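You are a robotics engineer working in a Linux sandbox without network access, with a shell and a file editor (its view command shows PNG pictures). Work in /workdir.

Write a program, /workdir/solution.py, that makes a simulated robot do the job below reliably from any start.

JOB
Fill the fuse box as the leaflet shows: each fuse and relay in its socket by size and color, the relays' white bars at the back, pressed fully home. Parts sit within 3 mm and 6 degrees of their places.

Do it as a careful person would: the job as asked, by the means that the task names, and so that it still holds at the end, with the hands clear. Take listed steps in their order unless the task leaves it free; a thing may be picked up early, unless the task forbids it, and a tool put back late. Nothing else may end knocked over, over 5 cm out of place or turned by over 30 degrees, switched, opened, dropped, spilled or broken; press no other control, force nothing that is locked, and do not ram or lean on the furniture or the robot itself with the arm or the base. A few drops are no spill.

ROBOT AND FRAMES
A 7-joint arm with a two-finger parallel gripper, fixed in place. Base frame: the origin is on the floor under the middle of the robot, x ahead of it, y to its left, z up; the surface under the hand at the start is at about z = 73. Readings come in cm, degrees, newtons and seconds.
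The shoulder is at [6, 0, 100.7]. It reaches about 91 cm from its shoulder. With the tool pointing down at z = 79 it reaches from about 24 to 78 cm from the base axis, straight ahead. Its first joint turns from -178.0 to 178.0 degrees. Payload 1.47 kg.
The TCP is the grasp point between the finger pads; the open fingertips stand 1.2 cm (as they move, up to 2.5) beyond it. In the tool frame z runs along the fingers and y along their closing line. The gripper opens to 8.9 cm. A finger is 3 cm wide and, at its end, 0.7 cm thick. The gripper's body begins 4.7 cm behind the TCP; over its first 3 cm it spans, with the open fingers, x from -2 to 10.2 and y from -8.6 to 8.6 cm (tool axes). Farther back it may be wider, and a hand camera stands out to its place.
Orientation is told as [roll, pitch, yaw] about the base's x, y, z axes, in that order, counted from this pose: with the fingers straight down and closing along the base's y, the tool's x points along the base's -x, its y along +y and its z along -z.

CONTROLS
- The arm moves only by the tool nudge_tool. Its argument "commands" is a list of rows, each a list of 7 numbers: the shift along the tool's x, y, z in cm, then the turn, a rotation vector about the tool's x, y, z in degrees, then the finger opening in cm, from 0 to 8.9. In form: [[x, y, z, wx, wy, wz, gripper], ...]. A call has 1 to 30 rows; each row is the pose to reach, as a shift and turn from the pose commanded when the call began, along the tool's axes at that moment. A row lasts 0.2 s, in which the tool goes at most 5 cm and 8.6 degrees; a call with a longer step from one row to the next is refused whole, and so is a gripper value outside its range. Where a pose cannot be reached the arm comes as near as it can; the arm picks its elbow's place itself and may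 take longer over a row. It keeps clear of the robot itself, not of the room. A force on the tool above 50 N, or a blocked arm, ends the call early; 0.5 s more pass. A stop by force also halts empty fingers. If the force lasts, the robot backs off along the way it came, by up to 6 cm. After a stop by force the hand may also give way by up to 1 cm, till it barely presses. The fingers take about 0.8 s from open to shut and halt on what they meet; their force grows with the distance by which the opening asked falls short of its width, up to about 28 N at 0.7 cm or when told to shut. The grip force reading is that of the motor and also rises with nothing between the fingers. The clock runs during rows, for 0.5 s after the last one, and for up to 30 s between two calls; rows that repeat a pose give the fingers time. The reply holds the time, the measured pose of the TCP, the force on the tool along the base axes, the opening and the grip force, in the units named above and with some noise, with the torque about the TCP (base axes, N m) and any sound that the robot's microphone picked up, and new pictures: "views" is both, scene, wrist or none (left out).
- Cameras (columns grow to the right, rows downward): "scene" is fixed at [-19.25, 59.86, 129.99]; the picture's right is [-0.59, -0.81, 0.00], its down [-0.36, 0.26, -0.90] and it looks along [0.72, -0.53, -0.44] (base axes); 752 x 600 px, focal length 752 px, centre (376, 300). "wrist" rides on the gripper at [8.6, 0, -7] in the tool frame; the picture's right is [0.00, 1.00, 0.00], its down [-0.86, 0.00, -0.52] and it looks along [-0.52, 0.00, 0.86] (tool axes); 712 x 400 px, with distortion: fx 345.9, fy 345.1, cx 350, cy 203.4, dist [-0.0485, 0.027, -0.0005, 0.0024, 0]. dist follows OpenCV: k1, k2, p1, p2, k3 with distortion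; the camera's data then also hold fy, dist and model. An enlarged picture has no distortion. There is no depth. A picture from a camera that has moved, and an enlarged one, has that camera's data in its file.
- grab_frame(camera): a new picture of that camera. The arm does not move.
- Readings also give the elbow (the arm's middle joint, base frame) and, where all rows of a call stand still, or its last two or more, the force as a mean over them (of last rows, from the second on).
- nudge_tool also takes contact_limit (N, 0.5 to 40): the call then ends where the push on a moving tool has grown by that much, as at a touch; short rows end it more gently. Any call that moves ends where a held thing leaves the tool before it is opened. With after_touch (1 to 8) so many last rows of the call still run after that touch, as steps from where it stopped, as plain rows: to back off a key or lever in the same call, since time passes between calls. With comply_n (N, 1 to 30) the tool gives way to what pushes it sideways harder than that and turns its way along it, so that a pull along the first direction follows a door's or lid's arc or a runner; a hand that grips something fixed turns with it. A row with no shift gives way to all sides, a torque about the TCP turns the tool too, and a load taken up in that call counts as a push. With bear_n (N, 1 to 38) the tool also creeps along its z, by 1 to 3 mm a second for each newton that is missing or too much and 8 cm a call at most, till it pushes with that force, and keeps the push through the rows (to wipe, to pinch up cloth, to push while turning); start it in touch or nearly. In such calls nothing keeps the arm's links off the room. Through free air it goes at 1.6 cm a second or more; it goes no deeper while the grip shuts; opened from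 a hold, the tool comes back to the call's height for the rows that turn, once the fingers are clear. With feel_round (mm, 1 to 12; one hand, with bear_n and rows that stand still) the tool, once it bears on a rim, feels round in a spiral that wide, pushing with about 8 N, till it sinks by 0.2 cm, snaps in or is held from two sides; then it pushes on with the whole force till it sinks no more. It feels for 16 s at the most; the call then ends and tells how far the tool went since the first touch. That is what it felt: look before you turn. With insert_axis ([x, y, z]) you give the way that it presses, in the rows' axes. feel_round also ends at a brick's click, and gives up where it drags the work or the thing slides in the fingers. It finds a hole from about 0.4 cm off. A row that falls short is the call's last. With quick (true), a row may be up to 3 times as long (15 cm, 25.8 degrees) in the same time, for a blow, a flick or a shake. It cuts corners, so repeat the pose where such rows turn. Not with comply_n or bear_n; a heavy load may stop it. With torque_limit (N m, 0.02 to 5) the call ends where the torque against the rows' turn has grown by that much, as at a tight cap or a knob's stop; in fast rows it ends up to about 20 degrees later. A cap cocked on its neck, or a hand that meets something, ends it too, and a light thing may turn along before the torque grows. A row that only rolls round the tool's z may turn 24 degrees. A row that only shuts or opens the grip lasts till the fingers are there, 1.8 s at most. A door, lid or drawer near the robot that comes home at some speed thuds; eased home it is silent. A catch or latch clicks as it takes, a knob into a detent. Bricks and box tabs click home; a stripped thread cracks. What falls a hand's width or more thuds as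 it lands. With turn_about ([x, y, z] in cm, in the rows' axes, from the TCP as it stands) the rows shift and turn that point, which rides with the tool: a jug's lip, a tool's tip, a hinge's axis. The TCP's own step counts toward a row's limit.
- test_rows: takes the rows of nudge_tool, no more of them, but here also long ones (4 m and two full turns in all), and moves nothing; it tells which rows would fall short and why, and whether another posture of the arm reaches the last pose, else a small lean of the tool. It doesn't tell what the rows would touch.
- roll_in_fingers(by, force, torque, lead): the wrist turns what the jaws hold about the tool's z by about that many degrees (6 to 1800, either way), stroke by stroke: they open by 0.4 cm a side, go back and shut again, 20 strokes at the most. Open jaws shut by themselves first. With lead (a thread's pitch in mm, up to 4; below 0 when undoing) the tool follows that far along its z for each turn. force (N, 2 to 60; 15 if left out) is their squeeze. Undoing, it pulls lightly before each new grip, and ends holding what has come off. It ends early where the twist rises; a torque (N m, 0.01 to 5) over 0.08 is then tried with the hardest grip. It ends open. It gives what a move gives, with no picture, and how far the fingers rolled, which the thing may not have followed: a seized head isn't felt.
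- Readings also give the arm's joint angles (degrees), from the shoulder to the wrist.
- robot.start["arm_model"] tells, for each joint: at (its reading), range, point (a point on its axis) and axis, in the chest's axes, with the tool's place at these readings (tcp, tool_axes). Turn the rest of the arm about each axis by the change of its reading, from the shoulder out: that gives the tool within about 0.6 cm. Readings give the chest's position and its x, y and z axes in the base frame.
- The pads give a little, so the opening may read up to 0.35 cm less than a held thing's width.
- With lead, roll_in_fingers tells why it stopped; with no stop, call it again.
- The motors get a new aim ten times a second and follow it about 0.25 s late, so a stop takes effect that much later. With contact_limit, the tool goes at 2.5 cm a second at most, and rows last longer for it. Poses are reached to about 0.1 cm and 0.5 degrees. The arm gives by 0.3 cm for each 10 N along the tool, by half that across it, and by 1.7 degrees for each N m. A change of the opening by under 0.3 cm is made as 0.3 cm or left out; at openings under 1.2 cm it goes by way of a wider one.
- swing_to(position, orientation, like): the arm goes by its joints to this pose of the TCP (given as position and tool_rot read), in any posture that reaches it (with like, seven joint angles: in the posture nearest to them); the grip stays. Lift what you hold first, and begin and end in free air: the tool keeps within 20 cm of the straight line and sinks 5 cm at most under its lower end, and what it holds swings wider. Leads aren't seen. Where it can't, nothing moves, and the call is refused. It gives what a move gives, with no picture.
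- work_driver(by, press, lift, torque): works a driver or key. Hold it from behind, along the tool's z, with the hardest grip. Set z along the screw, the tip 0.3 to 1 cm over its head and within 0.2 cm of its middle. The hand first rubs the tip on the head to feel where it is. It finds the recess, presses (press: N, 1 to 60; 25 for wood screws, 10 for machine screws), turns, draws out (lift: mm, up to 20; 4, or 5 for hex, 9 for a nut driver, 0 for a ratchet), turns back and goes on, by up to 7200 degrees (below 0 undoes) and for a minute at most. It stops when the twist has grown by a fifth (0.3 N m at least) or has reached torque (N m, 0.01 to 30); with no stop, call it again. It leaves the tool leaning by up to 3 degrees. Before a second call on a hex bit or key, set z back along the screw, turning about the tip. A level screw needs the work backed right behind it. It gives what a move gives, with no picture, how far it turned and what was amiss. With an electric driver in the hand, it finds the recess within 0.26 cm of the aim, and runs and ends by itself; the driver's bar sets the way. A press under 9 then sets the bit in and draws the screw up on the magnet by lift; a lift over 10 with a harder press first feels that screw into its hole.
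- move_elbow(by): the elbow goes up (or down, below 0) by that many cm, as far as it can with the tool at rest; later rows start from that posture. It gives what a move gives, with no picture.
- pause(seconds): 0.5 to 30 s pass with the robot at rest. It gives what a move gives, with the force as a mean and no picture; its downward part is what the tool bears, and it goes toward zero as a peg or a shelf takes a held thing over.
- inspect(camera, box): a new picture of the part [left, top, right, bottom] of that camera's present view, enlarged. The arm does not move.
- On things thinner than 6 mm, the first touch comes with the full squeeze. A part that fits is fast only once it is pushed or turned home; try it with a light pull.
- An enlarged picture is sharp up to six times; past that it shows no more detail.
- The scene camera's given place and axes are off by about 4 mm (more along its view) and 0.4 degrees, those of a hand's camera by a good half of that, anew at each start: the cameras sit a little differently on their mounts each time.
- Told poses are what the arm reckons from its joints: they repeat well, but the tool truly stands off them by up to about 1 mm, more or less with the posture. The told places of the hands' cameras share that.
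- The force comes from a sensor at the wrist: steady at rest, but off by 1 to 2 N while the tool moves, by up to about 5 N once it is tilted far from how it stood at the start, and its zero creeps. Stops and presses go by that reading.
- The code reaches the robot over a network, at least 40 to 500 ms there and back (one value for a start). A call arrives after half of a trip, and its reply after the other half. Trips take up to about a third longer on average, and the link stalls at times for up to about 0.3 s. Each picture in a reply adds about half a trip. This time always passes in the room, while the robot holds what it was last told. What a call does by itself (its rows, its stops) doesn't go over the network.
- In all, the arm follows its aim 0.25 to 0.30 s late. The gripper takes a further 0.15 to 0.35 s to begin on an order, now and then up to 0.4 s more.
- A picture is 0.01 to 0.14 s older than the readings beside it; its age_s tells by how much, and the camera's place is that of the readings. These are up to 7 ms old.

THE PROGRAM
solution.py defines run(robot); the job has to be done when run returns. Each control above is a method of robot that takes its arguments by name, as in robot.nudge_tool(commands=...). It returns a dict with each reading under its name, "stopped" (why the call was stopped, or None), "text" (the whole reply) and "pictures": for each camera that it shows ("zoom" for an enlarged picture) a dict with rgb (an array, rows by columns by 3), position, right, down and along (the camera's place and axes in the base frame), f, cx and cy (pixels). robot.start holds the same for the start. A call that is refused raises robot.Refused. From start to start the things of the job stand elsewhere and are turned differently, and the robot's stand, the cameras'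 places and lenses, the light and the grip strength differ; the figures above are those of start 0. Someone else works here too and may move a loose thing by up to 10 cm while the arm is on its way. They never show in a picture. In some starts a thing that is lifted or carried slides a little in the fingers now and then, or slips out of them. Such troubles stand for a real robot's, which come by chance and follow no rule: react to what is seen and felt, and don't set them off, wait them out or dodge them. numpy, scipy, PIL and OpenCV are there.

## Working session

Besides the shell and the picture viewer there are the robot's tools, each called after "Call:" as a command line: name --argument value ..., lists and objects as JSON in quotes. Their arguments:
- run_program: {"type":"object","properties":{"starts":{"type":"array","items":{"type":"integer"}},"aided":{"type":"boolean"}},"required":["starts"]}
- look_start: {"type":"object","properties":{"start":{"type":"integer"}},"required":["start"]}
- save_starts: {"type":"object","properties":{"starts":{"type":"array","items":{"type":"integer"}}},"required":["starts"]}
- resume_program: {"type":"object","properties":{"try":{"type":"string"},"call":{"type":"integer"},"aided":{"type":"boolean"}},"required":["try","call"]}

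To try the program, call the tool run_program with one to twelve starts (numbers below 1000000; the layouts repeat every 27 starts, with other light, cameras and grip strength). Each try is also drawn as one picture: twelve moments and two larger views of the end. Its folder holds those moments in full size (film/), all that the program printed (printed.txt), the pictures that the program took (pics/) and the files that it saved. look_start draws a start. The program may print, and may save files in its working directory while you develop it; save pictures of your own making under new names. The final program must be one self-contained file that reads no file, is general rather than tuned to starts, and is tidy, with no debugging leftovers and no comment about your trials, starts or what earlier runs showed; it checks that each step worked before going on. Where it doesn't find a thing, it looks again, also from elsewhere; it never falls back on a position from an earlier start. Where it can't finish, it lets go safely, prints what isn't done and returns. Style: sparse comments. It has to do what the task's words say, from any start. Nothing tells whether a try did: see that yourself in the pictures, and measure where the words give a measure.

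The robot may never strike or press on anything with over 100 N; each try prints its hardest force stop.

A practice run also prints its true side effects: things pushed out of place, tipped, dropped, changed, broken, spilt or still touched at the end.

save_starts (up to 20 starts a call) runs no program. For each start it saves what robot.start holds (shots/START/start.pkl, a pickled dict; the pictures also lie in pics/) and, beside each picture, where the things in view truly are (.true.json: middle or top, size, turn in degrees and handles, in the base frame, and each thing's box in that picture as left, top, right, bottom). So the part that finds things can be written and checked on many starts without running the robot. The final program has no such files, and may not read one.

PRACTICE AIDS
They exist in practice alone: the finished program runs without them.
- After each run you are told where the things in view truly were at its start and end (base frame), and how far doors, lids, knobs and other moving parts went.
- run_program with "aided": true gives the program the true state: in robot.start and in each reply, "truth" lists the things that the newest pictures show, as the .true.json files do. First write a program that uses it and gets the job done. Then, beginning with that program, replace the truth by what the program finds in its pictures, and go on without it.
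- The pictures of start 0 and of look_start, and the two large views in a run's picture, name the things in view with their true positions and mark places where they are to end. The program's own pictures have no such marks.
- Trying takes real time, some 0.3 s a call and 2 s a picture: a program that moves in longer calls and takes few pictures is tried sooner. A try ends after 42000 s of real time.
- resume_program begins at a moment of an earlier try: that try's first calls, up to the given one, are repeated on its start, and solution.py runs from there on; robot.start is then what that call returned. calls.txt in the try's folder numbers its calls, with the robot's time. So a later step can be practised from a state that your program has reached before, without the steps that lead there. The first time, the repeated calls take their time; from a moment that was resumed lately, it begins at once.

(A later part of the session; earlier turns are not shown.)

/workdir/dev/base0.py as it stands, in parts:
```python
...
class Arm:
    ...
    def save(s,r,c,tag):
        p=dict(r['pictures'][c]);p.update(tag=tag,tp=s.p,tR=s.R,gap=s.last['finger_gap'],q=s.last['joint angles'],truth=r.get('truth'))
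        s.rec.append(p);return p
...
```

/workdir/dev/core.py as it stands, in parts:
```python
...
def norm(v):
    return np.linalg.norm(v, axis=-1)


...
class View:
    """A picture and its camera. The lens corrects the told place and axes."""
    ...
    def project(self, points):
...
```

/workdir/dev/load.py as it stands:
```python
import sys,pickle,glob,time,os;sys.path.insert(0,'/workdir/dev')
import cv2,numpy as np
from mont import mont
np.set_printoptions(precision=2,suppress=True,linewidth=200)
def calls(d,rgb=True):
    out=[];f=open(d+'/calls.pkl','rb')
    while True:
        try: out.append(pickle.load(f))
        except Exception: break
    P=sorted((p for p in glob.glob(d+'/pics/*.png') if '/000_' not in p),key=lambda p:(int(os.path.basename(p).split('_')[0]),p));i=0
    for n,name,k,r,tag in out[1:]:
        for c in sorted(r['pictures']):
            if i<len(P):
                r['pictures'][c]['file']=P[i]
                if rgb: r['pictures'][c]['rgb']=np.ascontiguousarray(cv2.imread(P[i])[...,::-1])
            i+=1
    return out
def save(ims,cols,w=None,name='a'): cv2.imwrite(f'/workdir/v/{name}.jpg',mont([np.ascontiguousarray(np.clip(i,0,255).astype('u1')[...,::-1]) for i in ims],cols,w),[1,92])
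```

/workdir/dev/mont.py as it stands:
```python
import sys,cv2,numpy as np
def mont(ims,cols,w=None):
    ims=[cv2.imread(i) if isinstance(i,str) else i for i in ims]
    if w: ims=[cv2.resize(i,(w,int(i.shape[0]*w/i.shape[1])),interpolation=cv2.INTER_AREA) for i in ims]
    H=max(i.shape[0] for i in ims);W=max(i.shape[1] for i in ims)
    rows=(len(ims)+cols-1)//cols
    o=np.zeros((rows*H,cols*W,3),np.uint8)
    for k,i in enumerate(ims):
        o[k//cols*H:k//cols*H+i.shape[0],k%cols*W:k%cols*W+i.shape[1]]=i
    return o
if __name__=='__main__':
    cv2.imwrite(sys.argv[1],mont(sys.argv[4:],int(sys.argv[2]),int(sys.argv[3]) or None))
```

View /workdir/v/a.jpg

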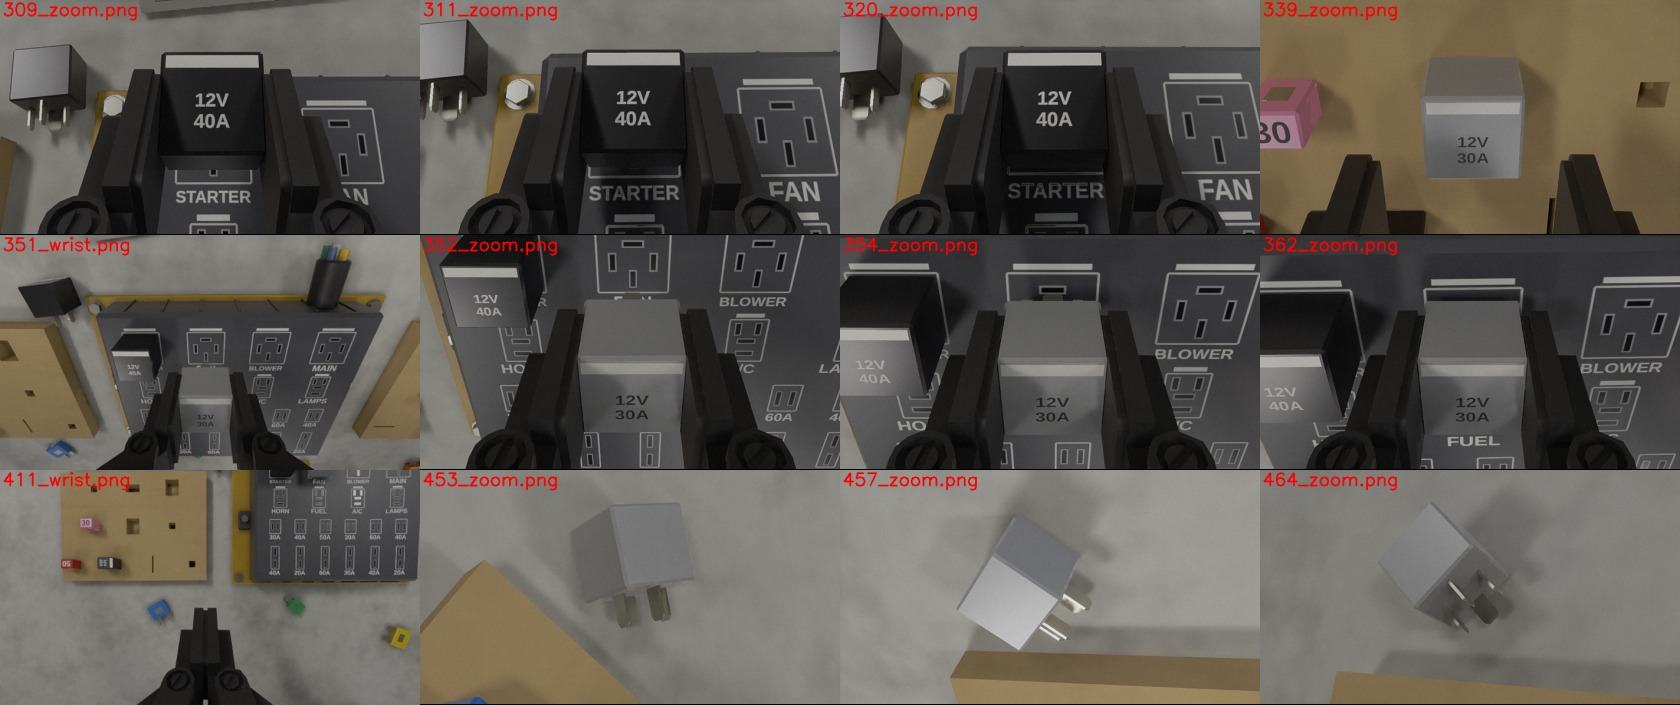

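Call:
run_program --starts '[216,218,219,220,223,224,225,226,228]'

```text
start 216: the program ran to its end; ended at 3032 s after 1653 calls; force stops 2, the hardest at 50 N; side effects: none; picture: runs/037_start216/film.png
truly, at the start (base frame, cm): black large relay middle [48.9, -42.5, 74.4], turned 113.0 degrees; grey large relay middle [58.5, -34.3, 75.5], turned 90.0 degrees; grey large relay middle [58.5, 28.5, 75.5], turned 180.0 degrees; black large relay middle [64.1, 22.7, 75.5], turned 180.0 degrees; blue small relay middle [71.8, -21.5, 73.8], turned -83.0 degrees; black small relay middle [41.8, 31.8, 73.8], turned -17.0 degrees; blue small relay middle [79.3, -37.1, 73.8], turned 56.0 degrees; black small relay middle [64.1, 28.5, 75.5], turned 90.0 degrees; pink cartridge fuse middle [78.6, -25.1, 73.6], turned 94.0 degrees; green cartridge fuse middle [68.4, 40.5, 73.6], turned 155.0 degrees; red cartridge fuse middle [55.1, 45.6, 73.6], turned 69.0 degrees; pink cartridge fuse middle [63.6, 42.2, 73.6], turned 50.0 degrees; yellow cartridge fuse middle [39.0, 4.9, 73.6], turned 91.0 degrees; green cartridge fuse middle [62.6, 15.7, 73.6], turned -74.0 degrees; orange maxi fuse middle [48.3, -30.7, 73.4], turned 165.0 degrees; yellow maxi fuse middle [58.5, -22.7, 75.3], turned -90.0 degrees
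truly, at the end (base frame, cm): black large relay middle [65.7, -7.8, 78.0], turned 180.0 degrees; grey large relay middle [65.7, -2.6, 78.0], turned -180.0 degrees; grey large relay middle [65.7, 2.6, 78.0], turned 180.0 degrees; black large relay middle [65.7, 7.8, 78.0], turned 180.0 degrees; blue small relay middle [61.5, -2.6, 78.0], turned -179.0 degrees; black small relay middle [61.5, -7.8, 78.0], turned 180.0 degrees; blue small relay middle [61.5, 7.8, 78.0], turned 179.0 degrees; black small relay middle [61.5, 2.6, 78.0], turned -180.0 degrees; pink cartridge fuse middle [57.7, -1.7, 77.8], turned -179.0 degrees; green cartridge fuse middle [57.7, 5.1, 77.8], turned 180.0 degrees; red cartridge fuse middle [57.7, 1.7, 77.8], turned 179.0 degrees; pink cartridge fuse middle [57.7, 8.5, 77.8], turned 1.0 degrees; yellow cartridge fuse middle [57.7, -5.1, 77.8], turned -180.0 degrees; green cartridge fuse middle [57.7, -8.5, 77.8], turned 179.0 degrees; orange maxi fuse middle [53.5, -5.1, 77.7], turned 180.0 degrees; yellow maxi fuse middle [53.5, 5.1, 77.7], turned 180.0 degrees
cartridge fuse 4 (pink): the part slipped out of the fingers
maxi fuse 5 (orange): the hand met something on its way down
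Every socket is filled.

start 218: the program ran to its end; ended at 2604 s after 1410 calls; force stops 3, the hardest at 56 N; side effects: none; picture: runs/037_start218/film.png
truly, at the start (base frame, cm): black large relay middle [45.2, -40.8, 75.5], turned -179.0 degrees; grey large relay middle [50.8, -37.8, 75.5], turned 91.0 degrees; grey large relay middle [58.5, 28.5, 75.5], turned 180.0 degrees; black large relay middle [64.1, 22.7, 75.5], turned 180.0 degrees; blue small relay middle [79.1, -18.1, 73.8], turned 4.0 degrees; black small relay middle [41.3, 20.4, 73.8], turned 27.0 degrees; blue small relay middle [75.4, -25.2, 73.8], turned -149.0 degrees; black small relay middle [75.1, 33.3, 73.8], turned 162.0 degrees; pink cartridge fuse middle [63.6, -33.1, 73.6], turned 133.0 degrees; green cartridge fuse middle [55.3, 44.7, 73.6], turned -163.0 degrees; red cartridge fuse middle [44.1, 37.9, 73.6], turned 151.0 degrees; pink cartridge fuse middle [58.5, 34.3, 75.3], turned 90.0 degrees; yellow cartridge fuse middle [52.7, 14.1, 74.1], turned 12.0 degrees; green cartridge fuse middle [58.5, 22.7, 75.3], turned -90.0 degrees; orange maxi fuse middle [45.1, -35.0, 75.3], turned -89.0 degrees; yellow maxi fuse middle [59.9, -15.6, 73.7], turned -112.0 degrees
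truly, at the end (base frame, cm): black large relay middle [65.7, -7.8, 78.0], turned 179.0 degrees; grey large relay middle [65.7, -2.6, 78.0], turned 180.0 degrees; grey large relay middle [65.7, 2.6, 78.0], turned 180.0 degrees; black large relay middle [65.7, 7.8, 78.0], turned -180.0 degrees; blue small relay middle [61.5, 7.8, 78.0], turned 180.0 degrees; black small relay middle [61.5, -7.8, 78.0], turned -180.0 degrees; blue small relay middle [61.5, -2.6, 78.0], turned -180.0 degrees; black small relay middle [61.5, 2.6, 78.0], turned 180.0 degrees; pink cartridge fuse middle [57.7, -1.7, 77.8], turned 179.0 degrees; green cartridge fuse middle [57.7, -8.5, 77.7], turned -180.0 degrees; red cartridge fuse middle [57.7, 1.7, 77.8], turned 180.0 degrees; pink cartridge fuse middle [57.7, 8.5, 77.8], turned 180.0 degrees; yellow cartridge fuse middle [57.7, -5.1, 77.8], turned -179.0 degrees; green cartridge fuse middle [57.7, 5.1, 77.8], turned 0.0 degrees; orange maxi fuse middle [53.5, -5.1, 77.7], turned 0.0 degrees; yellow maxi fuse middle [53.5, -8.5, 77.7], turned 180.0 degrees
small relay 4 (black): the part slipped out of the fingers
Every socket is filled.

start 219: the program ran to its end; ended at 3022 s after 1538 calls; force stops 2, the hardest at 75 N; side effects: none; picture: runs/037_start219/film.png
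truly, at the start (base frame, cm): black large relay middle [45.6, -41.0, 74.4], turned -175.0 degrees; grey large relay middle [54.2, -47.5, 74.4], turned -6.0 degrees; grey large relay middle [64.0, 22.1, 75.5], turned -179.0 degrees; black large relay middle [69.8, 16.5, 75.5], turned -179.0 degrees; blue small relay middle [69.1, -27.7, 75.5], turned 180.0 degrees; black small relay middle [48.1, 28.6, 73.8], turned 172.0 degrees; blue small relay middle [74.9, -50.4, 73.8], turned 43.0 degrees; black small relay middle [77.7, 24.7, 73.8], turned -115.0 degrees; pink cartridge fuse middle [74.8, -32.7, 73.6], turned -39.0 degrees; green cartridge fuse middle [67.0, 36.7, 73.6], turned 68.0 degrees; red cartridge fuse middle [47.2, 37.6, 73.6], turned -132.0 degrees; pink cartridge fuse middle [65.5, 45.3, 73.6], turned 103.0 degrees; yellow cartridge fuse middle [58.6, 13.3, 75.3], turned -89.0 degrees; green cartridge fuse middle [64.2, 16.3, 75.3], turned -89.0 degrees; orange maxi fuse middle [46.6, -29.4, 73.4], turned 40.0 degrees; yellow maxi fuse middle [63.5, -27.7, 75.3], turned -90.0 degrees
truly, at the end (base frame, cm): black large relay middle [70.7, -12.8, 78.0], turned -180.0 degrees; grey large relay middle [70.7, -7.6, 78.0], turned 179.0 degrees; grey large relay middle [70.7, -2.4, 78.0], turned 180.0 degrees; black large relay middle [70.7, 2.8, 78.0], turned 180.0 degrees; blue small relay middle [66.5, 2.8, 78.0], turned -180.0 degrees; black small relay middle [66.5, -12.8, 78.0], turned -179.0 degrees; blue small relay middle [66.5, -7.6, 78.0], turned 180.0 degrees; black small relay middle [66.5, -2.4, 78.0], turned -180.0 degrees; pink cartridge fuse middle [62.7, 3.5, 77.8], turned 0.0 degrees; green cartridge fuse middle [62.7, -13.5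, 77.8], turned -180.0 degrees; red cartridge fuse middle [62.7, -3.3, 77.8], turned -180.0 degrees; pink cartridge fuse middle [62.7, -6.7, 77.7], turned 180.0 degrees; yellow cartridge fuse middle [62.7, -10.1, 77.8], turned 0.0 degrees; green cartridge fuse middle [62.7, 0.1, 77.8], turned 0.0 degrees; orange maxi fuse middle [58.5, -10.1, 77.7], turned 180.0 degrees; yellow maxi fuse middle [58.5, 0.1, 77.7], turned 180.0 degrees
small relay 4 (black): the part slipped out of the fingers
maxi fuse 3 (blue): the part slipped out of the fingers
Every socket is filled.

start 220: the program ran to its end; ended at 3009 s after 1645 calls; force stops 1, the hardest at 50 N; side effects: none; picture: runs/037_start220/film.png
truly, at the start (base frame, cm): black large relay middle [41.5, -46.8, 74.4], turned 137.0 degrees; grey large relay middle [58.5, -34.3, 75.5], turned 90.0 degrees; grey large relay middle [58.5, 28.5, 75.5], turned 180.0 degrees; black large relay middle [68.0, 24.1, 74.4], turned -163.0 degrees; blue small relay middle [71.6, -25.1, 73.8], turned -171.0 degrees; black small relay middle [38.3, 16.5, 73.8], turned -142.0 degrees; blue small relay middle [72.6, -35.7, 73.8], turned 46.0 degrees; black small relay middle [73.8, 25.9, 73.8], turned 115.0 degrees; pink cartridge fuse middle [64.1, -28.5, 75.3], turned 180.0 degrees; green cartridge fuse middle [64.1, 34.3, 75.3], turned 90.0 degrees; red cartridge fuse middle [52.9, 37.2, 75.3], turned -90.0 degrees; pink cartridge fuse middle [58.5, 34.3, 75.3], turned 90.0 degrees; yellow cartridge fuse middle [39.8, 10.3, 73.6], turned -97.0 degrees; green cartridge fuse middle [57.6, 14.1, 74.1], turned 175.0 degrees; orange maxi fuse middle [43.5, -27.0, 73.4], turned 169.0 degrees;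 yellow maxi fuse middle [58.5, -22.7, 75.3], turned -90.0 degrees
truly, at the end (base frame, cm): black large relay middle [65.7, 7.8, 78.0], turned 180.0 degrees; grey large relay middle [65.7, 2.6, 78.0], turned -180.0 degrees; grey large relay middle [65.7, -2.6, 78.0], turned 180.0 degrees; black large relay middle [65.7, -7.8, 78.0], turned 179.0 degrees; blue small relay middle [61.5, -2.6, 78.0], turned -179.0 degrees; black small relay middle [61.5, 2.6, 78.0], turned 180.0 degrees; blue small relay middle [61.5, 7.8, 78.0], turned -179.0 degrees; black small relay middle [61.5, -7.8, 78.0], turned 179.0 degrees; pink cartridge fuse middle [57.7, 8.5, 77.8], turned 180.0 degrees; green cartridge fuse middle [57.7, 5.1, 77.8], turned -180.0 degrees; red cartridge fuse middle [57.7, 1.7, 77.8], turned 180.0 degrees; pink cartridge fuse middle [57.7, -1.7, 77.8], turned -180.0 degrees; yellow cartridge fuse middle [57.7, -5.1, 77.8], turned -179.0 degrees; green cartridge fuse middle [57.7, -8.5, 77.8], turned 180.0 degrees; orange maxi fuse middle [53.5, -5.1, 77.7], turned 180.0 degrees; yellow maxi fuse middle [53.5, 5.1, 77.7], turned 0.0 degrees
cartridge fuse 5 (yellow): the part slipped out of the fingers
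maxi fuse 2 (yellow): the part slipped out of the fingers
maxi fuse 2 (yellow): the part slipped out of the fingers
Every socket is filled.

start 223: the program ran to its end; ended at 2399 s after 1323 calls; force stops 1, the hardest at 50 N; side effects: none; picture: runs/037_start223/film.png
truly, at the start (base frame, cm): black large relay middle [52.0, -32.2, 74.4], turned -118.0 degrees; grey large relay middle [72.3, -42.4, 74.4], turned 26.0 degrees; grey large relay middle [63.5, 28.5, 75.5], turned 180.0 degrees; black large relay middle [78.7, 17.7, 74.4], turned 40.0 degrees; blue small relay middle [79.4, -16.5, 73.8], turned -179.0 degrees; black small relay middle [45.3, 39.8, 73.8], turned 85.0 degrees; blue small relay middle [80.9, -32.9, 73.8], turned 137.0 degrees; black small relay middle [69.1, 28.5, 75.5], turned 90.0 degrees; pink cartridge fuse middle [84.9, -27.7, 73.6], turned -83.0 degrees; green cartridge fuse middle [77.7, 33.6, 73.6], turned 72.0 degrees; red cartridge fuse middle [72.0, 45.3, 73.6], turned -58.0 degrees; pink cartridge fuse middle [63.5, 34.3, 75.3], turned 90.0 degrees; yellow cartridge fuse middle [48.9, 7.4, 73.6], turned -21.0 degrees; green cartridge fuse middle [63.5, 22.7, 75.3], turned -90.0 degrees; orange maxi fuse middle [56.7, -29.8, 75.3], turned -86.0 degrees; yellow maxi fuse middle [61.6, -20.7, 75.3], turned -86.0 degrees
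truly, at the end (base frame, cm): black large relay middle [70.7, -7.8, 78.0], turned 179.0 degrees; grey large relay middle [70.7, -2.6, 78.0], turned 179.0 degrees; grey large relay middle [70.7, 2.6, 78.0], turned -180.0 degrees; black large relay middle [70.7, 7.8, 78.0], turned 179.0 degrees; blue small relay middle [66.5, -2.6, 78.0], turned -180.0 degrees; black small relay middle [66.5, -7.8, 78.0], turned 180.0 degrees; blue small relay middle [66.5, 7.8, 78.0], turned -179.0 degrees; black small relay middle [66.5, 2.6, 78.0], turned 179.0 degrees; pink cartridge fuse middle [62.7, -1.7, 77.8], turned 180.0 degrees; green cartridge fuse middle [62.7, -8.5, 77.8], turned 179.0 degrees; red cartridge fuse middle [62.7, 1.7, 77.7], turned -179.0 degrees; pink cartridge fuse middle [62.7, 8.5, 77.7], turned 180.0 degrees; yellow cartridge fuse middle [62.7, -5.1, 77.8], turned 179.0 degrees; green cartridge fuse middle [62.7, 5.1, 77.8], turned 0.0 degrees; orange maxi fuse middle [58.5, -5.1, 77.7], turned 180.0 degrees; yellow maxi fuse middle [58.5, 5.1, 77.7], turned 180.0 degrees
small relay 3 (blue): the part is no longer where it was
Every socket is filled.

start 224: the program ran to its end; ended at 15984 s after 7966 calls; force stops 1, the hardest at 50 N; side effects: none; picture: runs/037_start224/film.png
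truly, at the start (base frame, cm): black large relay middle [47.9, -43.8, 74.4], turned 6.0 degrees; grey large relay middle [62.2, -43.5, 74.4], turned -59.0 degrees; grey large relay middle [58.5, 28.5, 75.5], turned -180.0 degrees; black large relay middle [75.6, 22.2, 74.4], turned -29.0 degrees; blue small relay middle [64.1, -22.7, 75.5], turned -180.0 degrees; black small relay middle [40.4, 25.8, 73.8], turned 122.0 degrees; blue small relay middle [64.1, -34.3, 75.5], turned -90.0 degrees; black small relay middle [69.7, 28.1, 73.8], turned -10.0 degrees; pink cartridge fuse middle [77.4, -30.2, 73.6], turned 113.0 degrees; green cartridge fuse middle [64.1, 34.3, 75.3], turned 90.0 degrees; red cartridge fuse middle [42.5, 34.5, 73.6], turned 7.0 degrees; pink cartridge fuse middle [58.5, 34.3, 75.3], turned 90.0 degrees; yellow cartridge fuse middle [39.2, 5.4, 73.6], turned -146.0 degrees; green cartridge fuse middle [62.2, 15.8, 73.6], turned 17.0 degrees; orange maxi fuse middle [35.4, -24.4, 73.4], turned 42.0 degrees; yellow maxi fuse middle [58.5, -22.7, 75.3], turned -90.0 degrees
truly, at the end (base frame, cm): black large relay middle [65.7, -7.8, 78.0], turned 180.0 degrees; grey large relay middle [65.7, -2.6, 78.0], turned 179.0 degrees; grey large relay middle [65.7, 2.6, 78.0], turned 180.0 degrees; black large relay middle [65.7, 7.8, 78.0], turned -180.0 degrees; blue small relay middle [61.5, 7.8, 78.0], turned 180.0 degrees; black small relay middle [61.5, -7.8, 78.0], turned 180.0 degrees; blue small relay middle [61.5, -2.6, 78.0], turned 180.0 degrees; black small relay middle [61.5, 2.6, 78.0], turned -180.0 degrees; pink cartridge fuse middle [57.7, 8.5, 77.7], turned 0.0 degrees; green cartridge fuse middle [57.7, 5.1, 77.8], turned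 180.0 degrees; red cartridge fuse middle [42.5, 34.5, 73.6], turned 7.0 degrees; pink cartridge fuse middle [57.7, 1.7, 77.8], turned 179.0 degrees; yellow cartridge fuse middle [57.7, -5.1, 77.8], turned -179.0 degrees; green cartridge fuse middle [57.7, -8.5, 77.8], turned 180.0 degrees; orange maxi fuse middle [53.5, -5.1, 77.7], turned 180.0 degrees; yellow maxi fuse middle [53.5, 5.1, 77.7], turned -180.0 degrees
cartridge fuse 4 (pink): no such part was found
cartridge fuse 4 (pink): no such part was found
cartridge fuse 4 (pink): no such part was found
cartridge fuse 4 (pink): no such part was found
cartridge fuse 4 (pink): no such part was found
cartridge fuse 4 (pink): no such part was found
cartridge fuse 4 (pink): no such part was found
cartridge fuse 4 (pink): no such part was found
cartridge fuse 4 (pink): no such part was found
cartridge fuse 4 (pink): no such part was found
cartridge fuse 4 (pink): no such part was found
cartridge fuse 4 (pink): no such part was found
cartridge fuse 4 (pink): no such part was found
cartridge fuse 4 (pink): no such part was found
cartridge fuse 4 (pink): no such part was found
Not done: cartridge fuse 4 (pink)

start 225: the program ran to its end; ended at 2512 s after 1484 calls; force stops 1, the hardest at 50 N; side effects: none; picture: runs/037_start225/film.png
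truly, at the start (base frame, cm): black large relay middle [49.8, -49.8, 74.4], turned 75.0 degrees; grey large relay middle [58.5, -39.3, 75.5], turned 90.0 degrees; grey large relay middle [58.5, 23.5, 75.5], turned 180.0 degrees; black large relay middle [64.1, 17.7, 75.5], turned 180.0 degrees; blue small relay middle [64.1, -27.7, 75.5], turned 180.0 degrees; black small relay middle [43.7, 29.5, 73.8], turned 79.0 degrees; blue small relay middle [58.6, -48.8, 73.8], turned -161.0 degrees; black small relay middle [75.3, 27.4, 73.8], turned -86.0 degrees; pink cartridge fuse middle [72.6, -30.3, 73.6], turned -37.0 degrees; green cartridge fuse middle [58.6, 42.7, 73.6], turned 79.0 degrees; red cartridge fuse middle [39.9, 34.7, 73.6], turned 50.0 degrees; pink cartridge fuse middle [58.5, 29.3, 75.3], turned 90.0 degrees; yellow cartridge fuse middle [45.9, -1.3, 73.6], turned -92.0 degrees; green cartridge fuse middle [58.5, 17.7, 75.3], turned -90.0 degrees; orange maxi fuse middle [47.4, -37.1, 73.4], turned 49.0 degrees; yellow maxi fuse middle [58.5, -27.7, 75.3], turned -90.0 degrees
truly, at the end (base frame, cm): black large relay middle [65.7, -12.8, 78.0], turned 180.0 degrees; grey large relay middle [65.7, -7.6, 78.0], turned 180.0 degrees; grey large relay middle [65.7, -2.4, 78.0], turned -180.0 degrees; black large relay middle [65.7, 2.8, 78.0], turned -180.0 degrees; blue small relay middle [61.5, 2.8, 78.0], turned 180.0 degrees; black small relay middle [61.5, -12.8, 78.0], turned 180.0 degrees; blue small relay middle [61.5, -7.6, 78.0], turned -179.0 degrees; black small relay middle [61.5, -2.4, 78.0], turned -180.0 degrees; pink cartridge fuse middle [57.7, -6.7, 77.8], turned 0.0 degrees; green cartridge fuse middle [57.7, -13.5, 77.8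], turned -180.0 degrees; red cartridge fuse middle [57.7, -3.3, 77.8], turned 180.0 degrees; pink cartridge fuse middle [57.7, 3.5, 77.7], turned -180.0 degrees; yellow cartridge fuse middle [57.7, -10.1, 77.8], turned 180.0 degrees; green cartridge fuse middle [57.7, 0.1, 77.8], turned 1.0 degrees; orange maxi fuse middle [53.5, -10.1, 77.7], turned 0.0 degrees; yellow maxi fuse middle [53.5, 0.1, 77.7], turned 180.0 degrees
cartridge fuse 4 (pink): the part slipped out of the fingers
maxi fuse 5 (orange): the part slipped out of the fingers
Every socket is filled.

start 226: the program ran to its end; ended at 3284 s after 2007 calls; force stops 0; side effects: none; picture: runs/037_start226/film.png
truly, at the start (base frame, cm): black large relay middle [47.9, -42.5, 74.4], turned 4.0 degrees; grey large relay middle [47.8, -47.6, 74.4], turned 6.0 degrees; grey large relay middle [63.5, 23.5, 75.5], turned -180.0 degrees; black large relay middle [77.4, 10.8, 74.4], turned -123.0 degrees; blue small relay middle [75.9, -24.7, 73.8], turned -139.0 degrees; black small relay middle [40.1, 21.0, 73.8], turned 131.0 degrees; blue small relay middle [66.3, -45.6, 73.8], turned -89.0 degrees; black small relay middle [69.1, 23.5, 75.5], turned 90.0 degrees; pink cartridge fuse middle [76.4, -33.3, 73.6], turned 147.0 degrees; green cartridge fuse middle [73.7, 23.8, 73.6], turned -124.0 degrees; red cartridge fuse middle [58.0, 36.3, 73.6], turned 112.0 degrees; pink cartridge fuse middle [63.5, 29.3, 75.3], turned 90.0 degrees; yellow cartridge fuse middle [40.9, 1.1, 73.6], turned 120.0 degrees; green cartridge fuse middle [63.5, 17.7, 75.3], turned -90.0 degrees; orange maxi fuse middle [52.6, -37.1, 73.4], turned 154.0 degrees; yellow maxi fuse middle [63.5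, -27.7, 75.3], turned -90.0 degrees
truly, at the end (base frame, cm): black large relay middle [70.7, 2.8, 78.0], turned 180.0 degrees; grey large relay middle [70.7, -7.6, 78.0], turned 180.0 degrees; grey large relay middle [70.7, -2.4, 78.0], turned -180.0 degrees; black large relay middle [70.7, -12.8, 78.0], turned 180.0 degrees; blue small relay middle [66.5, -7.6, 78.0], turned -180.0 degrees; black small relay middle [66.5, -12.8, 78.0], turned 180.0 degrees; blue small relay middle [66.5, 2.8, 78.0], turned -180.0 degrees; black small relay middle [66.5, -2.4, 78.0], turned -180.0 degrees; pink cartridge fuse middle [62.7, -6.7, 77.7], turned -180.0 degrees; green cartridge fuse middle [62.7, -13.5, 77.8], turned 180.0 degrees; red cartridge fuse middle [62.7, -3.3, 77.8], turned -180.0 degrees; pink cartridge fuse middle [62.7, 3.5, 77.8], turned 180.0 degrees; yellow cartridge fuse middle [62.7, -10.1, 77.8], turned 1.0 degrees; green cartridge fuse middle [62.7, 0.1, 77.8], turned 0.0 degrees; orange maxi fuse middle [58.5, -10.1, 77.7], turned 180.0 degrees; yellow maxi fuse middle [58.5, 0.1, 77.7], turned 180.0 degrees
small relay 2 (black): the part slipped out of the fingers
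cartridge fuse 5 (yellow): the part slipped out of the fingers
cartridge fuse 5 (yellow): the part could not be turned the right way
cartridge fuse 5 (yellow): the part could not be turned the right way
Every socket is filled.

start 228: the program ran to its end; ended at 2521 s after 1578 calls; force stops 3, the hardest at 50 N; side effects: none; picture: runs/037_start228/film.png
truly, at the start (base frame, cm): black large relay middle [47.0, -38.4, 74.4], turned 103.0 degrees; grey large relay middle [53.5, -42.6, 74.4], turned 98.0 degrees; grey large relay middle [58.5, 33.5, 75.5], turned 180.0 degrees; black large relay middle [64.1, 27.7, 75.5], turned 180.0 degrees; blue small relay middle [72.0, -18.5, 73.8], turned -124.0 degrees; black small relay middle [52.9, 36.4, 75.5], turned 90.0 degrees; blue small relay middle [76.0, -33.7, 73.8], turned 82.0 degrees; black small relay middle [79.5, 33.2, 73.8], turned -169.0 degrees; pink cartridge fuse middle [73.9, -26.3, 73.6], turned -173.0 degrees; green cartridge fuse middle [68.3, 47.6, 73.6], turned 40.0 degrees; red cartridge fuse middle [40.1, 33.1, 73.6], turned 137.0 degrees; pink cartridge fuse middle [54.9, 51.7, 73.6], turned 22.0 degrees; yellow cartridge fuse middle [53.7, 21.7, 73.6], turned 87.0 degrees; green cartridge fuse middle [58.5, 27.7, 75.3], turned -90.0 degrees; orange maxi fuse middle [41.6, -17.5, 73.4], turned 3.0 degrees; yellow maxi fuse middle [58.5, -17.7, 75.3], turned -90.0 degrees
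truly, at the end (base frame, cm): black large relay middle [65.7, -2.8, 78.0], turned -180.0 degrees; grey large relay middle [65.7, 2.4, 78.0], turned 180.0 degrees; grey large relay middle [65.7, 7.6, 78.0], turned 180.0 degrees; black large relay middle [65.7, 12.8, 78.0], turned 180.0 degrees; blue small relay middle [61.5, 12.8, 78.0], turned 180.0 degrees; black small relay middle [61.5, 7.6, 78.0], turned 179.0 degrees; blue small relay middle [61.5, 2.4, 78.0], turned -180.0 degrees; black small relay middle [61.5, -2.8, 78.0], turned 179.0 degrees; pink cartridge fuse middle [57.7, 13.5, 77.8], turned 1.0 degrees; green cartridge fuse middle [57.7, -3.5, 77.8], turned 180.0 degrees; red cartridge fuse middle [57.7, 6.7, 77.7], turned 180.0 degrees; pink cartridge fuse middle [57.7, 3.3, 77.8], turned 0.0 degrees; yellow cartridge fuse middle [57.7, -0.1, 77.8], turned 179.0 degrees; green cartridge fuse middle [57.7, 10.1, 77.8], turned 0.0 degrees; orange maxi fuse middle [53.5, 13.5, 77.7], turned 0.0 degrees; yellow maxi fuse middle [53.5, -3.5, 77.7], turned 180.0 degrees
small relay 3 (blue): the part slipped out of the fingers
cartridge fuse 4 (pink): the part slipped out of the fingers
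maxi fuse 3 (blue): the part slipped out of the fingers
Every socket is filled.
```

```bash
cd /workdir; cat src/f_scene.py
```

```text
# ---------------------------------------------------------------- the scene

def find_leaflet(views, guess, reach):
    """The leaflet's pose within reach of a guess, and how well it matches."""
    def match(view, image, poses):
        shade, shown = np.moveaxis(view.sample(apply(poses, points), image), -1, 0)
        count = shown.sum(1, keepdims=True) + 1e-6
        a, b = (shown * (v - (shown * v).sum(1, keepdims=True) / count) for v in (shade, drawing))
        return (a * b).sum(1) / (norm(a) * norm(b) + 1) * shown.mean(1)

    points = grid(np.arange(0.6, 29.5, 1.5), np.arange(-20.25, 21, 1.5), [0])
    drawing = np.zeros(len(points))
    for x, y, a, b, yaw, darkness in PANELS:
        outside = distance(points, [(flat_pose(x, y, 0, yaw), np.array([a, b, 9]) / 2)])
        drawing -= darkness * np.clip(0.5 - outside / 0.8, 0, 1)
    points, best, step = apply(PAGE, points), guess, np.max(reach) / 14
    while True:
        steps = grid(*[np.arange(-r, r + 1e-6, s) for r, s in zip(reach, (0.7 * step, 0.7 * step, 2 * step))])
        poses = best @ pose(turn(Z, steps[:, 2]), steps * (1, 1, 0))
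        scores, batches = 0, np.array_split(poses, len(poses) // 100 + 1)
        for view in views:
            image = np.dstack([blur(view.rgb.mean(-1), 1 + step), ~view.cover(view.fingers, 0.3)])
            image[[0, -1]] = image[:, [0, -1]] = 0
            scores = scores + np.concatenate([match(view, image, batch) for batch in batches])
        best, reach, step = poses[scores.argmax()], (step, step, 3 * step), step / 2.1
        if step < 0.08:
            return scores.max(), best


def tint(rgb):
    """A colour apart from its brightness."""
    logs = np.log(rgb + 0.08)
    return logs - logs.mean(-1, keepdims=True)


def hue(rgb):
    return cv2.cvtColor(np.float32(rgb).reshape(-1, 1, 3), cv2.COLOR_RGB2HSV)[..., 0].reshape(np.shape(rgb)[:-1])


def disc(radius):
    return cv2.getStructuringElement(cv2.MORPH_ELLIPSE, (2 * radius + 1,) * 2)


def crisp(rgb):
    """The pixels on edges that are too sharp for a shadow's and too long for grain."""
    fine, coarse = (np.sqrt(sum((g ** 2).sum(-1) for g in np.gradient(blur(np.log(rgb + 40.0), sigma), axis=(0, 1))))
                    for sigma in (0.8, 2.5))
    sharp = (fine > 0.035) & (fine > 1.6 * coarse)
    return sharp & (blur(sharp, 2.5) > 0.11)


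class Scene:
    """What is known of the things on the table."""

    SCALE, HALF = 4, (50, 80)

    def __init__(self, box, leaflet=None):
        self.box, self.table = box, box[2, 3] - BOX_HEIGHT
        self.leaflet, self.trays, self.parts, self.filled = leaflet, [], [], {}
        self.raster = sheet(shifted(box, -Z * BOX_HEIGHT), self.HALF, self.SCALE)
        self.white = self.top = None

    def seat(self, socket):
        return self.box @ pose(position=socket.place)

    def missing(self):
        """The sockets for which no part is known."""
        sockets = [socket for socket in SOCKETS if socket not in self.filled]
        for part in self.parts:
            taken = next((socket for socket in sockets if socket.takes(part)), None)
            sockets = [socket for socket in sockets if socket is not taken]
        return sockets

    def missing_kinds(self):
        return list(dict.fromkeys(socket.kind for socket in self.missing()))

    def on_box(self, part):
        return distance(part.middle, grown(placed(self.box, [HOUSING]), 9 * Z)) < 0

    @property
    def surfaces(self):
        return placed(self.box, [PLATE, HOUSING]) + [placed(T, [TRAY])[0] for T in self.trays]

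    @property
    def furniture(self):
        stand = [] if self.leaflet is None else placed(self.leaflet, LEAFLET)
        return self.surfaces + placed(self.box, FITTINGS) + stand

    def solids(self, but=None):
        parts = [part for part in self.parts + list(self.filled.values()) if part is not but]
        return self.furniture + [solid for part in parts for solid in part.solids]

    def obstacles(self, but=None):
        return [slab(self.table)] + self.solids(but)

    def blockers(self, point, but=None):
        return grown(near(point, self.solids(but), 14), -0.08)

    def levels(self, point):
        """The heights on which a part near this point may rest, and whether they have holes."""
        tops = {part.kind.size[2] for part in self.filled.values() if norm((part.middle - point)[:2]) < 3}
        found, covered = [(self.box[2, 3] + top, False) for top in tops], False
        for T, half in self.surfaces[::-1]:
            z = T[2, 3] + half[2]
            outside = distance(np.r_[point[:2], z], [(T, half + 9 * Z)])
            if outside < 2 and not covered:
                found.append((z, bool(z > self.table + 1)))
                covered = outside < -2
        return found + [(self.table, False)] * (not covered)

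    def mosaic(self, views, images, points):
        """The mean over the views of their images at the points; the last channel is the weight."""
        total = sum(view.sample(points, image.astype(np.float32)) * view.shows(points)[..., None]
                    for view, image in zip(views, images))
        return total[..., :-1] / np.maximum(total[..., -1:], 0.5), total[..., -1]

    def plan_view(self, views, height):
        """The colours on a level plane, as seen past the fingers, the box and the leaflet."""
        fixed = placed(self.box, [PLATE, HOUSING]) + placed(self.leaflet, LEAFLET)
        images = (np.dstack([view.rgb, np.ones(view.rgb.shape[:2])]) * ~view.cover(view.fingers + fixed, 0.3)[..., None]
                  for view in views)
        return self.mosaic(views, images, self.raster + Z * height)

    def find_table(self, views):
        colours, seen = self.plan_view(views, 0)
        self.white = np.median(colours[(seen > 0.9) & (norm(self.raster - self.box[:3, 3]) < 26)], 0)
        colours = colours / self.white
        light = (norm(tint(colours)) < 0.08) & (colours.mean(-1) > 0.65)
        labels, _ = ndimage.label(cv2.morphologyEx(light.astype(np.uint8), cv2.MORPH_OPEN, disc(8)))
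        kept = np.isin(labels, labels[norm(self.raster - self.box[:3, 3]) < 45]) & (labels > 0)
        kept &= norm(self.raster[..., :2]) > 40  # the robot's own stand may be as light as the table
        hull = cv2.convexHull(cv2.findNonZero(np.uint8(kept)))
        self.top = cv2.fillConvexPoly(np.zeros(kept.shape, np.uint8), hull, 1)

    def find_trays(self, views):
        colours, seen = self.plan_view(views, TRAY_HEIGHT)
        shade = tint(colours / self.white)
        votes = np.float32((norm(shade - TAN) < 0.15) * 1.0 - (norm(shade) < 0.08) * (seen > 0.9)) * self.top
        inside = distance(sheet(np.eye(4), (15, 15), self.SCALE), [(np.eye(4), TRAY[1])])
        drawing, self.trays = np.float32((inside < 0) * 2.0 - (inside < 1)), []
        templates = {yaw: ndimage.rotate(drawing, yaw, reshape=False, order=1) for yaw in range(0, 180, 2)}
        while True:
            score, offset, yaw = max(((*summit(cv2.matchTemplate(votes, template, cv2.TM_CCORR)), yaw)
                                      for yaw, template in templates.items()), key=lambda item: item[0])
            if score < 0.45 * (inside < 0).sum():
                return
            T = self.box @ flat_pose(*offset / self.SCALE, TRAY_HEIGHT - BOX_HEIGHT, yaw)
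            self.trays.append(T)
            votes[distance(self.raster, placed(T, [TRAY])) < 0.5] = -1

    def strange(self, view):
        """The pixels that the known things don't explain, and those that could show something."""
        image = blur(view.rgb, 0.7) / self.white
        shade, light = tint(image), image.mean(-1)
        plate, housing, *trays = self.surfaces
        known = self.solids()[len(self.surfaces):]
        open_ = ~view.cover(known + view.fingers, 0.4)
        pixels = grid(*[np.arange(n) for n in light.shape])[:, ::-1]
        cells = (apply(inv(self.box), view.on_plane(pixels, self.table))[:, :2] + self.HALF) * self.SCALE
        open_ &= ndimage.map_coordinates(cv2.erode(self.top, disc(5)), cells.T, order=0).reshape(light.shape) > 0
        bare = ~view.cover(self.surfaces, 0.4)
        wide = ~view.cover(grown(self.surfaces, -0.3 * (X + Y)))
        plain = wide & (norm(shade) < 0.11) & (light > 0.42)
        plain |= view.cover([housing], 0.3) & (norm(shade) < 0.16)
        plain |= view.cover(trays, 0.3) & (norm(shade - TAN) < 0.16) & (light > 0.3)
        ochre = view.cover([plate], 0.3) & (np.abs(hue(image) - 47) < 9) & (light > 0.2)
        rim = ochre & open_ & (norm(shade) > 0.45)
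        if rim.any():  # a yellow part is lighter and more vivid than the plate
            plain |= ochre & (image[..., 1] < 1.25 * np.median(image[rim, 1])) & (np.ptp(image, axis=-1) < 0.78)
        odd = cv2.morphologyEx(np.uint8(~plain & open_), cv2.MORPH_OPEN, disc(3)) > 0
        sharp = ndimage.binary_fill_holes(cv2.dilate(np.uint8(crisp(view.rgb) & bare & open_), disc(2)))
        return np.dstack([(odd | sharp) & open_, open_])

    def spots(self, views, least):
        """The places where the views show something unknown, the plainest first."""
        points = self.raster + 0.8 * Z
        for T, half in self.surfaces:
            points[distance(self.raster, [(T, half + Z)]) < 0, 2] = T[2, 3] + half[2] + 0.8
        odd = blur(self.mosaic(views, [self.strange(view) for view in views], points)[0][..., 0], 0.8 * self.SCALE)
        peaks = (odd > least) & (odd == cv2.dilate(odd, disc(2 * self.SCALE)))
        self.odd = odd  #DEV
        return list(points[peaks][np.argsort(-odd[peaks])])

    def box_spots(self, views):
        """The places on the box where a missing part most likely lies, since a dark one hardly shows."""
        fits, spots = [], []
        for spot in apply(self.box, grid(np.linspace(-8, 8, 6), np.linspace(-9.6, 9.6, 7), [1.2])):
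            fits.append(recognise(views, spot, self.missing_kinds(), self.levels(spot), self.blockers(spot)))
        for fit in sorted(fits, key=lambda fit: -fit.evidence):
            if self.has_room(fit) and all(norm(fit.middle - spot) > 1.5 for spot in spots):
                log('  box spot', fit.middle, round(fit.share, 2), round(fit.length))  #DEV
                spots.append(fit.middle)
        return spots[:3]

    def has_room(self, part):
        return clearance(part.T[None], [part.kind.body], self.obstacles())[0] > -0.45

    def identify(self, views, spot, thorough):
        """The part that close-ups show at a spot, if it is a new one."""
        blockers, levels, kinds = self.blockers(spot), self.levels(spot), [kind for kind, *_ in STEPS]
        part = recognise(views, spot, kinds, levels, blockers)
        fits = []  #DEV
        if thorough and part.share < CLEAR and self.missing():
            fits = [part, recognise(views, np.r_[part.middle[:2], spot[2]], kinds, levels, blockers),
                    recognise(views, spot, self.missing_kinds(), levels, blockers, leaning=True)]
            part = max(fits, key=lambda fit: fit.evidence)
        part = best_turned(views, part, blockers)
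        part.colour = colour_of(views, part, self.white, blockers)
        sunk = self.table - corners(part.solids)[:, 2].min()
        if abs(sunk) < 0.2:
            part.T = shifted(part.T, sunk * Z)
        log('  seen', spot, len(views), part.colour, part.kind.name, part.middle, part.T[2, :3], round(part.share, 2), round(part.length), *['%.2f' % f.share for f in fits])  #DEV
        keep('seen', views, part, spot)  #DEV
        least = 0.58 if norm((part.middle - spot)[:2]) < 2 else CLEAR
        return part if part.share > least and part.evidence > 7 and part.colour and self.has_room(part) else None

    def free_spots(self, part):
        """Two open places on the table within easy reach."""
        spots = self.raster[::6, ::6].reshape(-1, 3)
        inland = ndimage.distance_transform_edt(self.top)[::6, ::6].ravel() / self.SCALE
        merit = np.minimum(distance(spots, self.solids(part)), 10) + np.interp(inland, (0, 7, 14), (-50, 0, 3))
        merit -= 0.25 * np.abs(norm(spots[:, :2]) - 46) + 0.03 * norm(spots - self.box[:3, 3])
        for _ in range(2):
            spot = spots[merit.argmax()]
            merit[norm(spots - spot) < 12] = -99
            yield spot

    def free_poses(self, part):
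        """Sets of poses in which a part can be put down in the open, the handiest first."""
        flat, edgewise = (turn(X, 90) @ turn(Z, rolls) for rolls in ((0, 180), (90, 270)))
        for spot in self.free_spots(part):
            for turns in [turn(Z, (0, 90))] * part.kind.keyed + [flat, edgewise]:
                yield [resting(part.kind, turn(Z, bearing(spot) + yaw) @ R, spot) for R in turns for yaw in (0, 180)]

    def carried_poses(self, part):
        """Poses in the open in which a part rests on the same face as now."""
        R = max(Rotation.create_group("O").as_matrix(), key=lambda R: R[2] @ part.T[2, :3])
        spot = next(self.free_spots(part))
        return [resting(part.kind, turn(Z, yaw) @ R, spot) for yaw in range(0, 360, 90)]
```

```bash
cd /workdir/dev; cat > near.py <<'E'
from st import *
import json
run=sys.argv[1];last=int(sys.argv[2]);pts=[np.array(list(map(float,a.split(',')))) for a in sys.argv[3:]]
P=sorted(glob.glob(f'/workdir/runs/{run}/pics/*_zoom.png'),key=lambda p:int(os.path.basename(p).split('_')[0]))
ims=[]
for pt in pts:
  for p in P:
    if int(os.path.basename(p).split('_')[0])>last: break
    t=json.load(open(p[:-3]+'json'));t['rgb']=np.zeros((400,712,3),'u1');v=View(t)
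    if norm(v.project(pt)-v.size/2)<90:
        im=np.ascontiguousarray(cv2.imread(p)[:,130:580,::-1]);cv2.putText(im,os.path.basename(p),(4,26),0,1,(255,0,0),2);ims.append(im)
print(len(ims));save(ims[:18],6,270)
E
python near.py 037_start224 1000 77.4,-30.2,73.6 58.5,34.3,75.3 42.5,34.5,73.6; df -h /workdir | tail -1
```

```text
10
/dev/vda        252G   11G   71G  13% /
```

View /workdir/v/a.jpg

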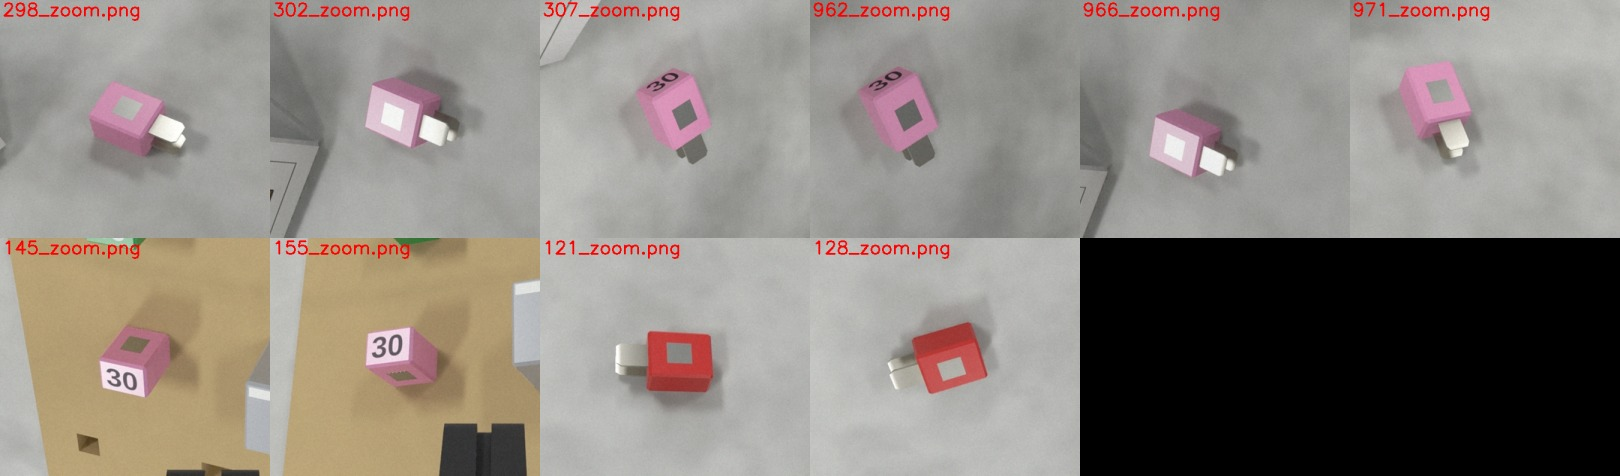

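```bash
cd /workdir/dev; cat load.py; for d in ../runs/*; do [ -f $d/keep.pkl ] && echo -n "$(basename $d):$(ls $d/pics 2>/dev/null | wc -l) "; done; echo; for d in ../runs/*; do [ -f $d/keep.pkl ] || echo -n "$(basename $d):$(ls $d/pics 2>/dev/null | wc -l) "; done; ls
```

```text
import sys,pickle,glob,time,os;sys.path.insert(0,'/workdir/dev')
import cv2,numpy as np
from mont import mont
np.set_printoptions(precision=2,suppress=True,linewidth=200)
def calls(d,rgb=True):
    out=[];f=open(d+'/calls.pkl','rb')
    while True:
        try: out.append(pickle.load(f))
        except Exception: break
    P=sorted((p for p in glob.glob(d+'/pics/*.png') if '/000_' not in p),key=lambda p:(int(os.path.basename(p).split('_')[0]),p));i=0
    for n,name,k,r,tag in out[1:]:
        for c in sorted(r['pictures']):
            if i<len(P):
                r['pictures'][c]['file']=P[i]
                if rgb: r['pictures'][c]['rgb']=np.ascontiguousarray(cv2.imread(P[i])[...,::-1])
            i+=1
    return out
def save(ims,cols,w=None,name='a'): cv2.imwrite(f'/workdir/v/{name}.jpg',mont([np.ascontiguousarray(np.clip(i,0,255).astype('u1')[...,::-1]) for i in ims],cols,w),[1,92])
012_start0:0 012_start2:0 013_start0:0 013_start2:0 014_start1:0 014_start26:0 014_start6:0 015_start10:0 015_start12:0 015_start13:0 015_start14:0 015_start8:0 015_start9:0 016_start15:0 016_start17:0 016_start20:0 016_start21:0 016_start22:0 016_start23:0 017_start11:266 017_start17:258 017_start24:244 017_start25:246 017_start7:264 017_start8:264 024_start24:80 025_start27:562 025_start29:450 025_start30:480 025_start31:490 025_start32:512 025_start34:418 025_start37:428 025_start45:582 026_start38:576 026_start39:432 026_start41:486 026_start43:584 026_start46:540 026_start51:508 026_start52:756 028_start114:1126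 028_start116:496 028_start117:428 028_start125:538 028_start132:600 031_start163:504 031_start168:786 031_start170:1500 031_start173:664 031_start176:590 031_start180:1822 031_start184:418 031_start186:494 032_start180:212 033_start180:80 034_start170:848 034_start194:444 034_start195:618 034_start200:572 034_start203:556 034_start207:564 034_start209:450 034_start213:504 035_start117:490 035_start189:508 035_start191:600 035_start193:500 035_start195:528 035_start199:614 035_start201:582 035_start204:494 
002_start1:2 004_start0:0 005_start0:0 006_start0:0 007_start0:0 008_start0:0 009_start0:0 010_start1:0 010_start18:0 011_start0:0 011_start11:0 011_start14:0 011_start16:0 011_start19:0 011_start2:0 011_start26:0 011_start3:0 011_start4:0 011_start5:0 011_start6:0 011_start7:0 014_start14:0 018_start24:18 019_start24:14 020_start24:26 021_start24:28 022_start24:40 023_start24:34 027_start108:554 027_start109:404 027_start114:1048 027_start116:480 027_start117:478 027_start119:544 027_start121:492 027_start123:374 027_start125:722 027_start126:470 027_start132:50 027_start133:400 029_start116:2 030_start116:2 036_start217:550 036_start221:496 036_start222:728 036_start227:714 036_start230:446 036_start234:516 036_start237:512 036_start240:558 037_start216:564 037_start218:498 037_start219:536 037_start220:590 037_start223:466 037_start224:3612 037_start225:518 037_start226:720 037_start228:582 around.py
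base0.py
build.sh
c0.npy
cal0.py
chaos.py
cl.py
col.pkl
collect.py
colour_test.py
core.py
e1.py
e2.py
e3.py
e4.py
e5.py
e6.py
e7.py
e8.py
ed.py
ends.py
final.sh
final_v4.py
final_v7.py
fl.py
fs.py
fs2.py
head.py
kin0.py
lg.sh
lint.py
load.py
meas.py
mem.py
mkres.py
mont.py
moves.py
near.py
nw.py
ov.py
ph.py
pl.py
pv.py
recorder.py
replay.py
res.py
sess.py
show.py
sp.py
src_v1
src_v2
src_v3
src_v4
src_v5
src_v6
st.py
stats1.py
stuck1.py
sw.py
sw2.py
sw3.py
t1.py
t10.py
t11.py
t12.py
t13.py
t14.py
t15.py
t16.py
t17.py
t18.py
t19.py
t2.py
t20.py
t21.py
t22.py
t23.py
t24.py
t25.py
t26.py
t27.py
t28.py
t29.py
t3.py
t30.py
t31.py
t32.py
t33.py
t34.py
t35.py
t36.py
t4.py
t5.py
t6.py
t7.py
t8.py
t9.py
tb.py
tb2.py
u1.py
u2.py
u3.py
x_sw.py
```

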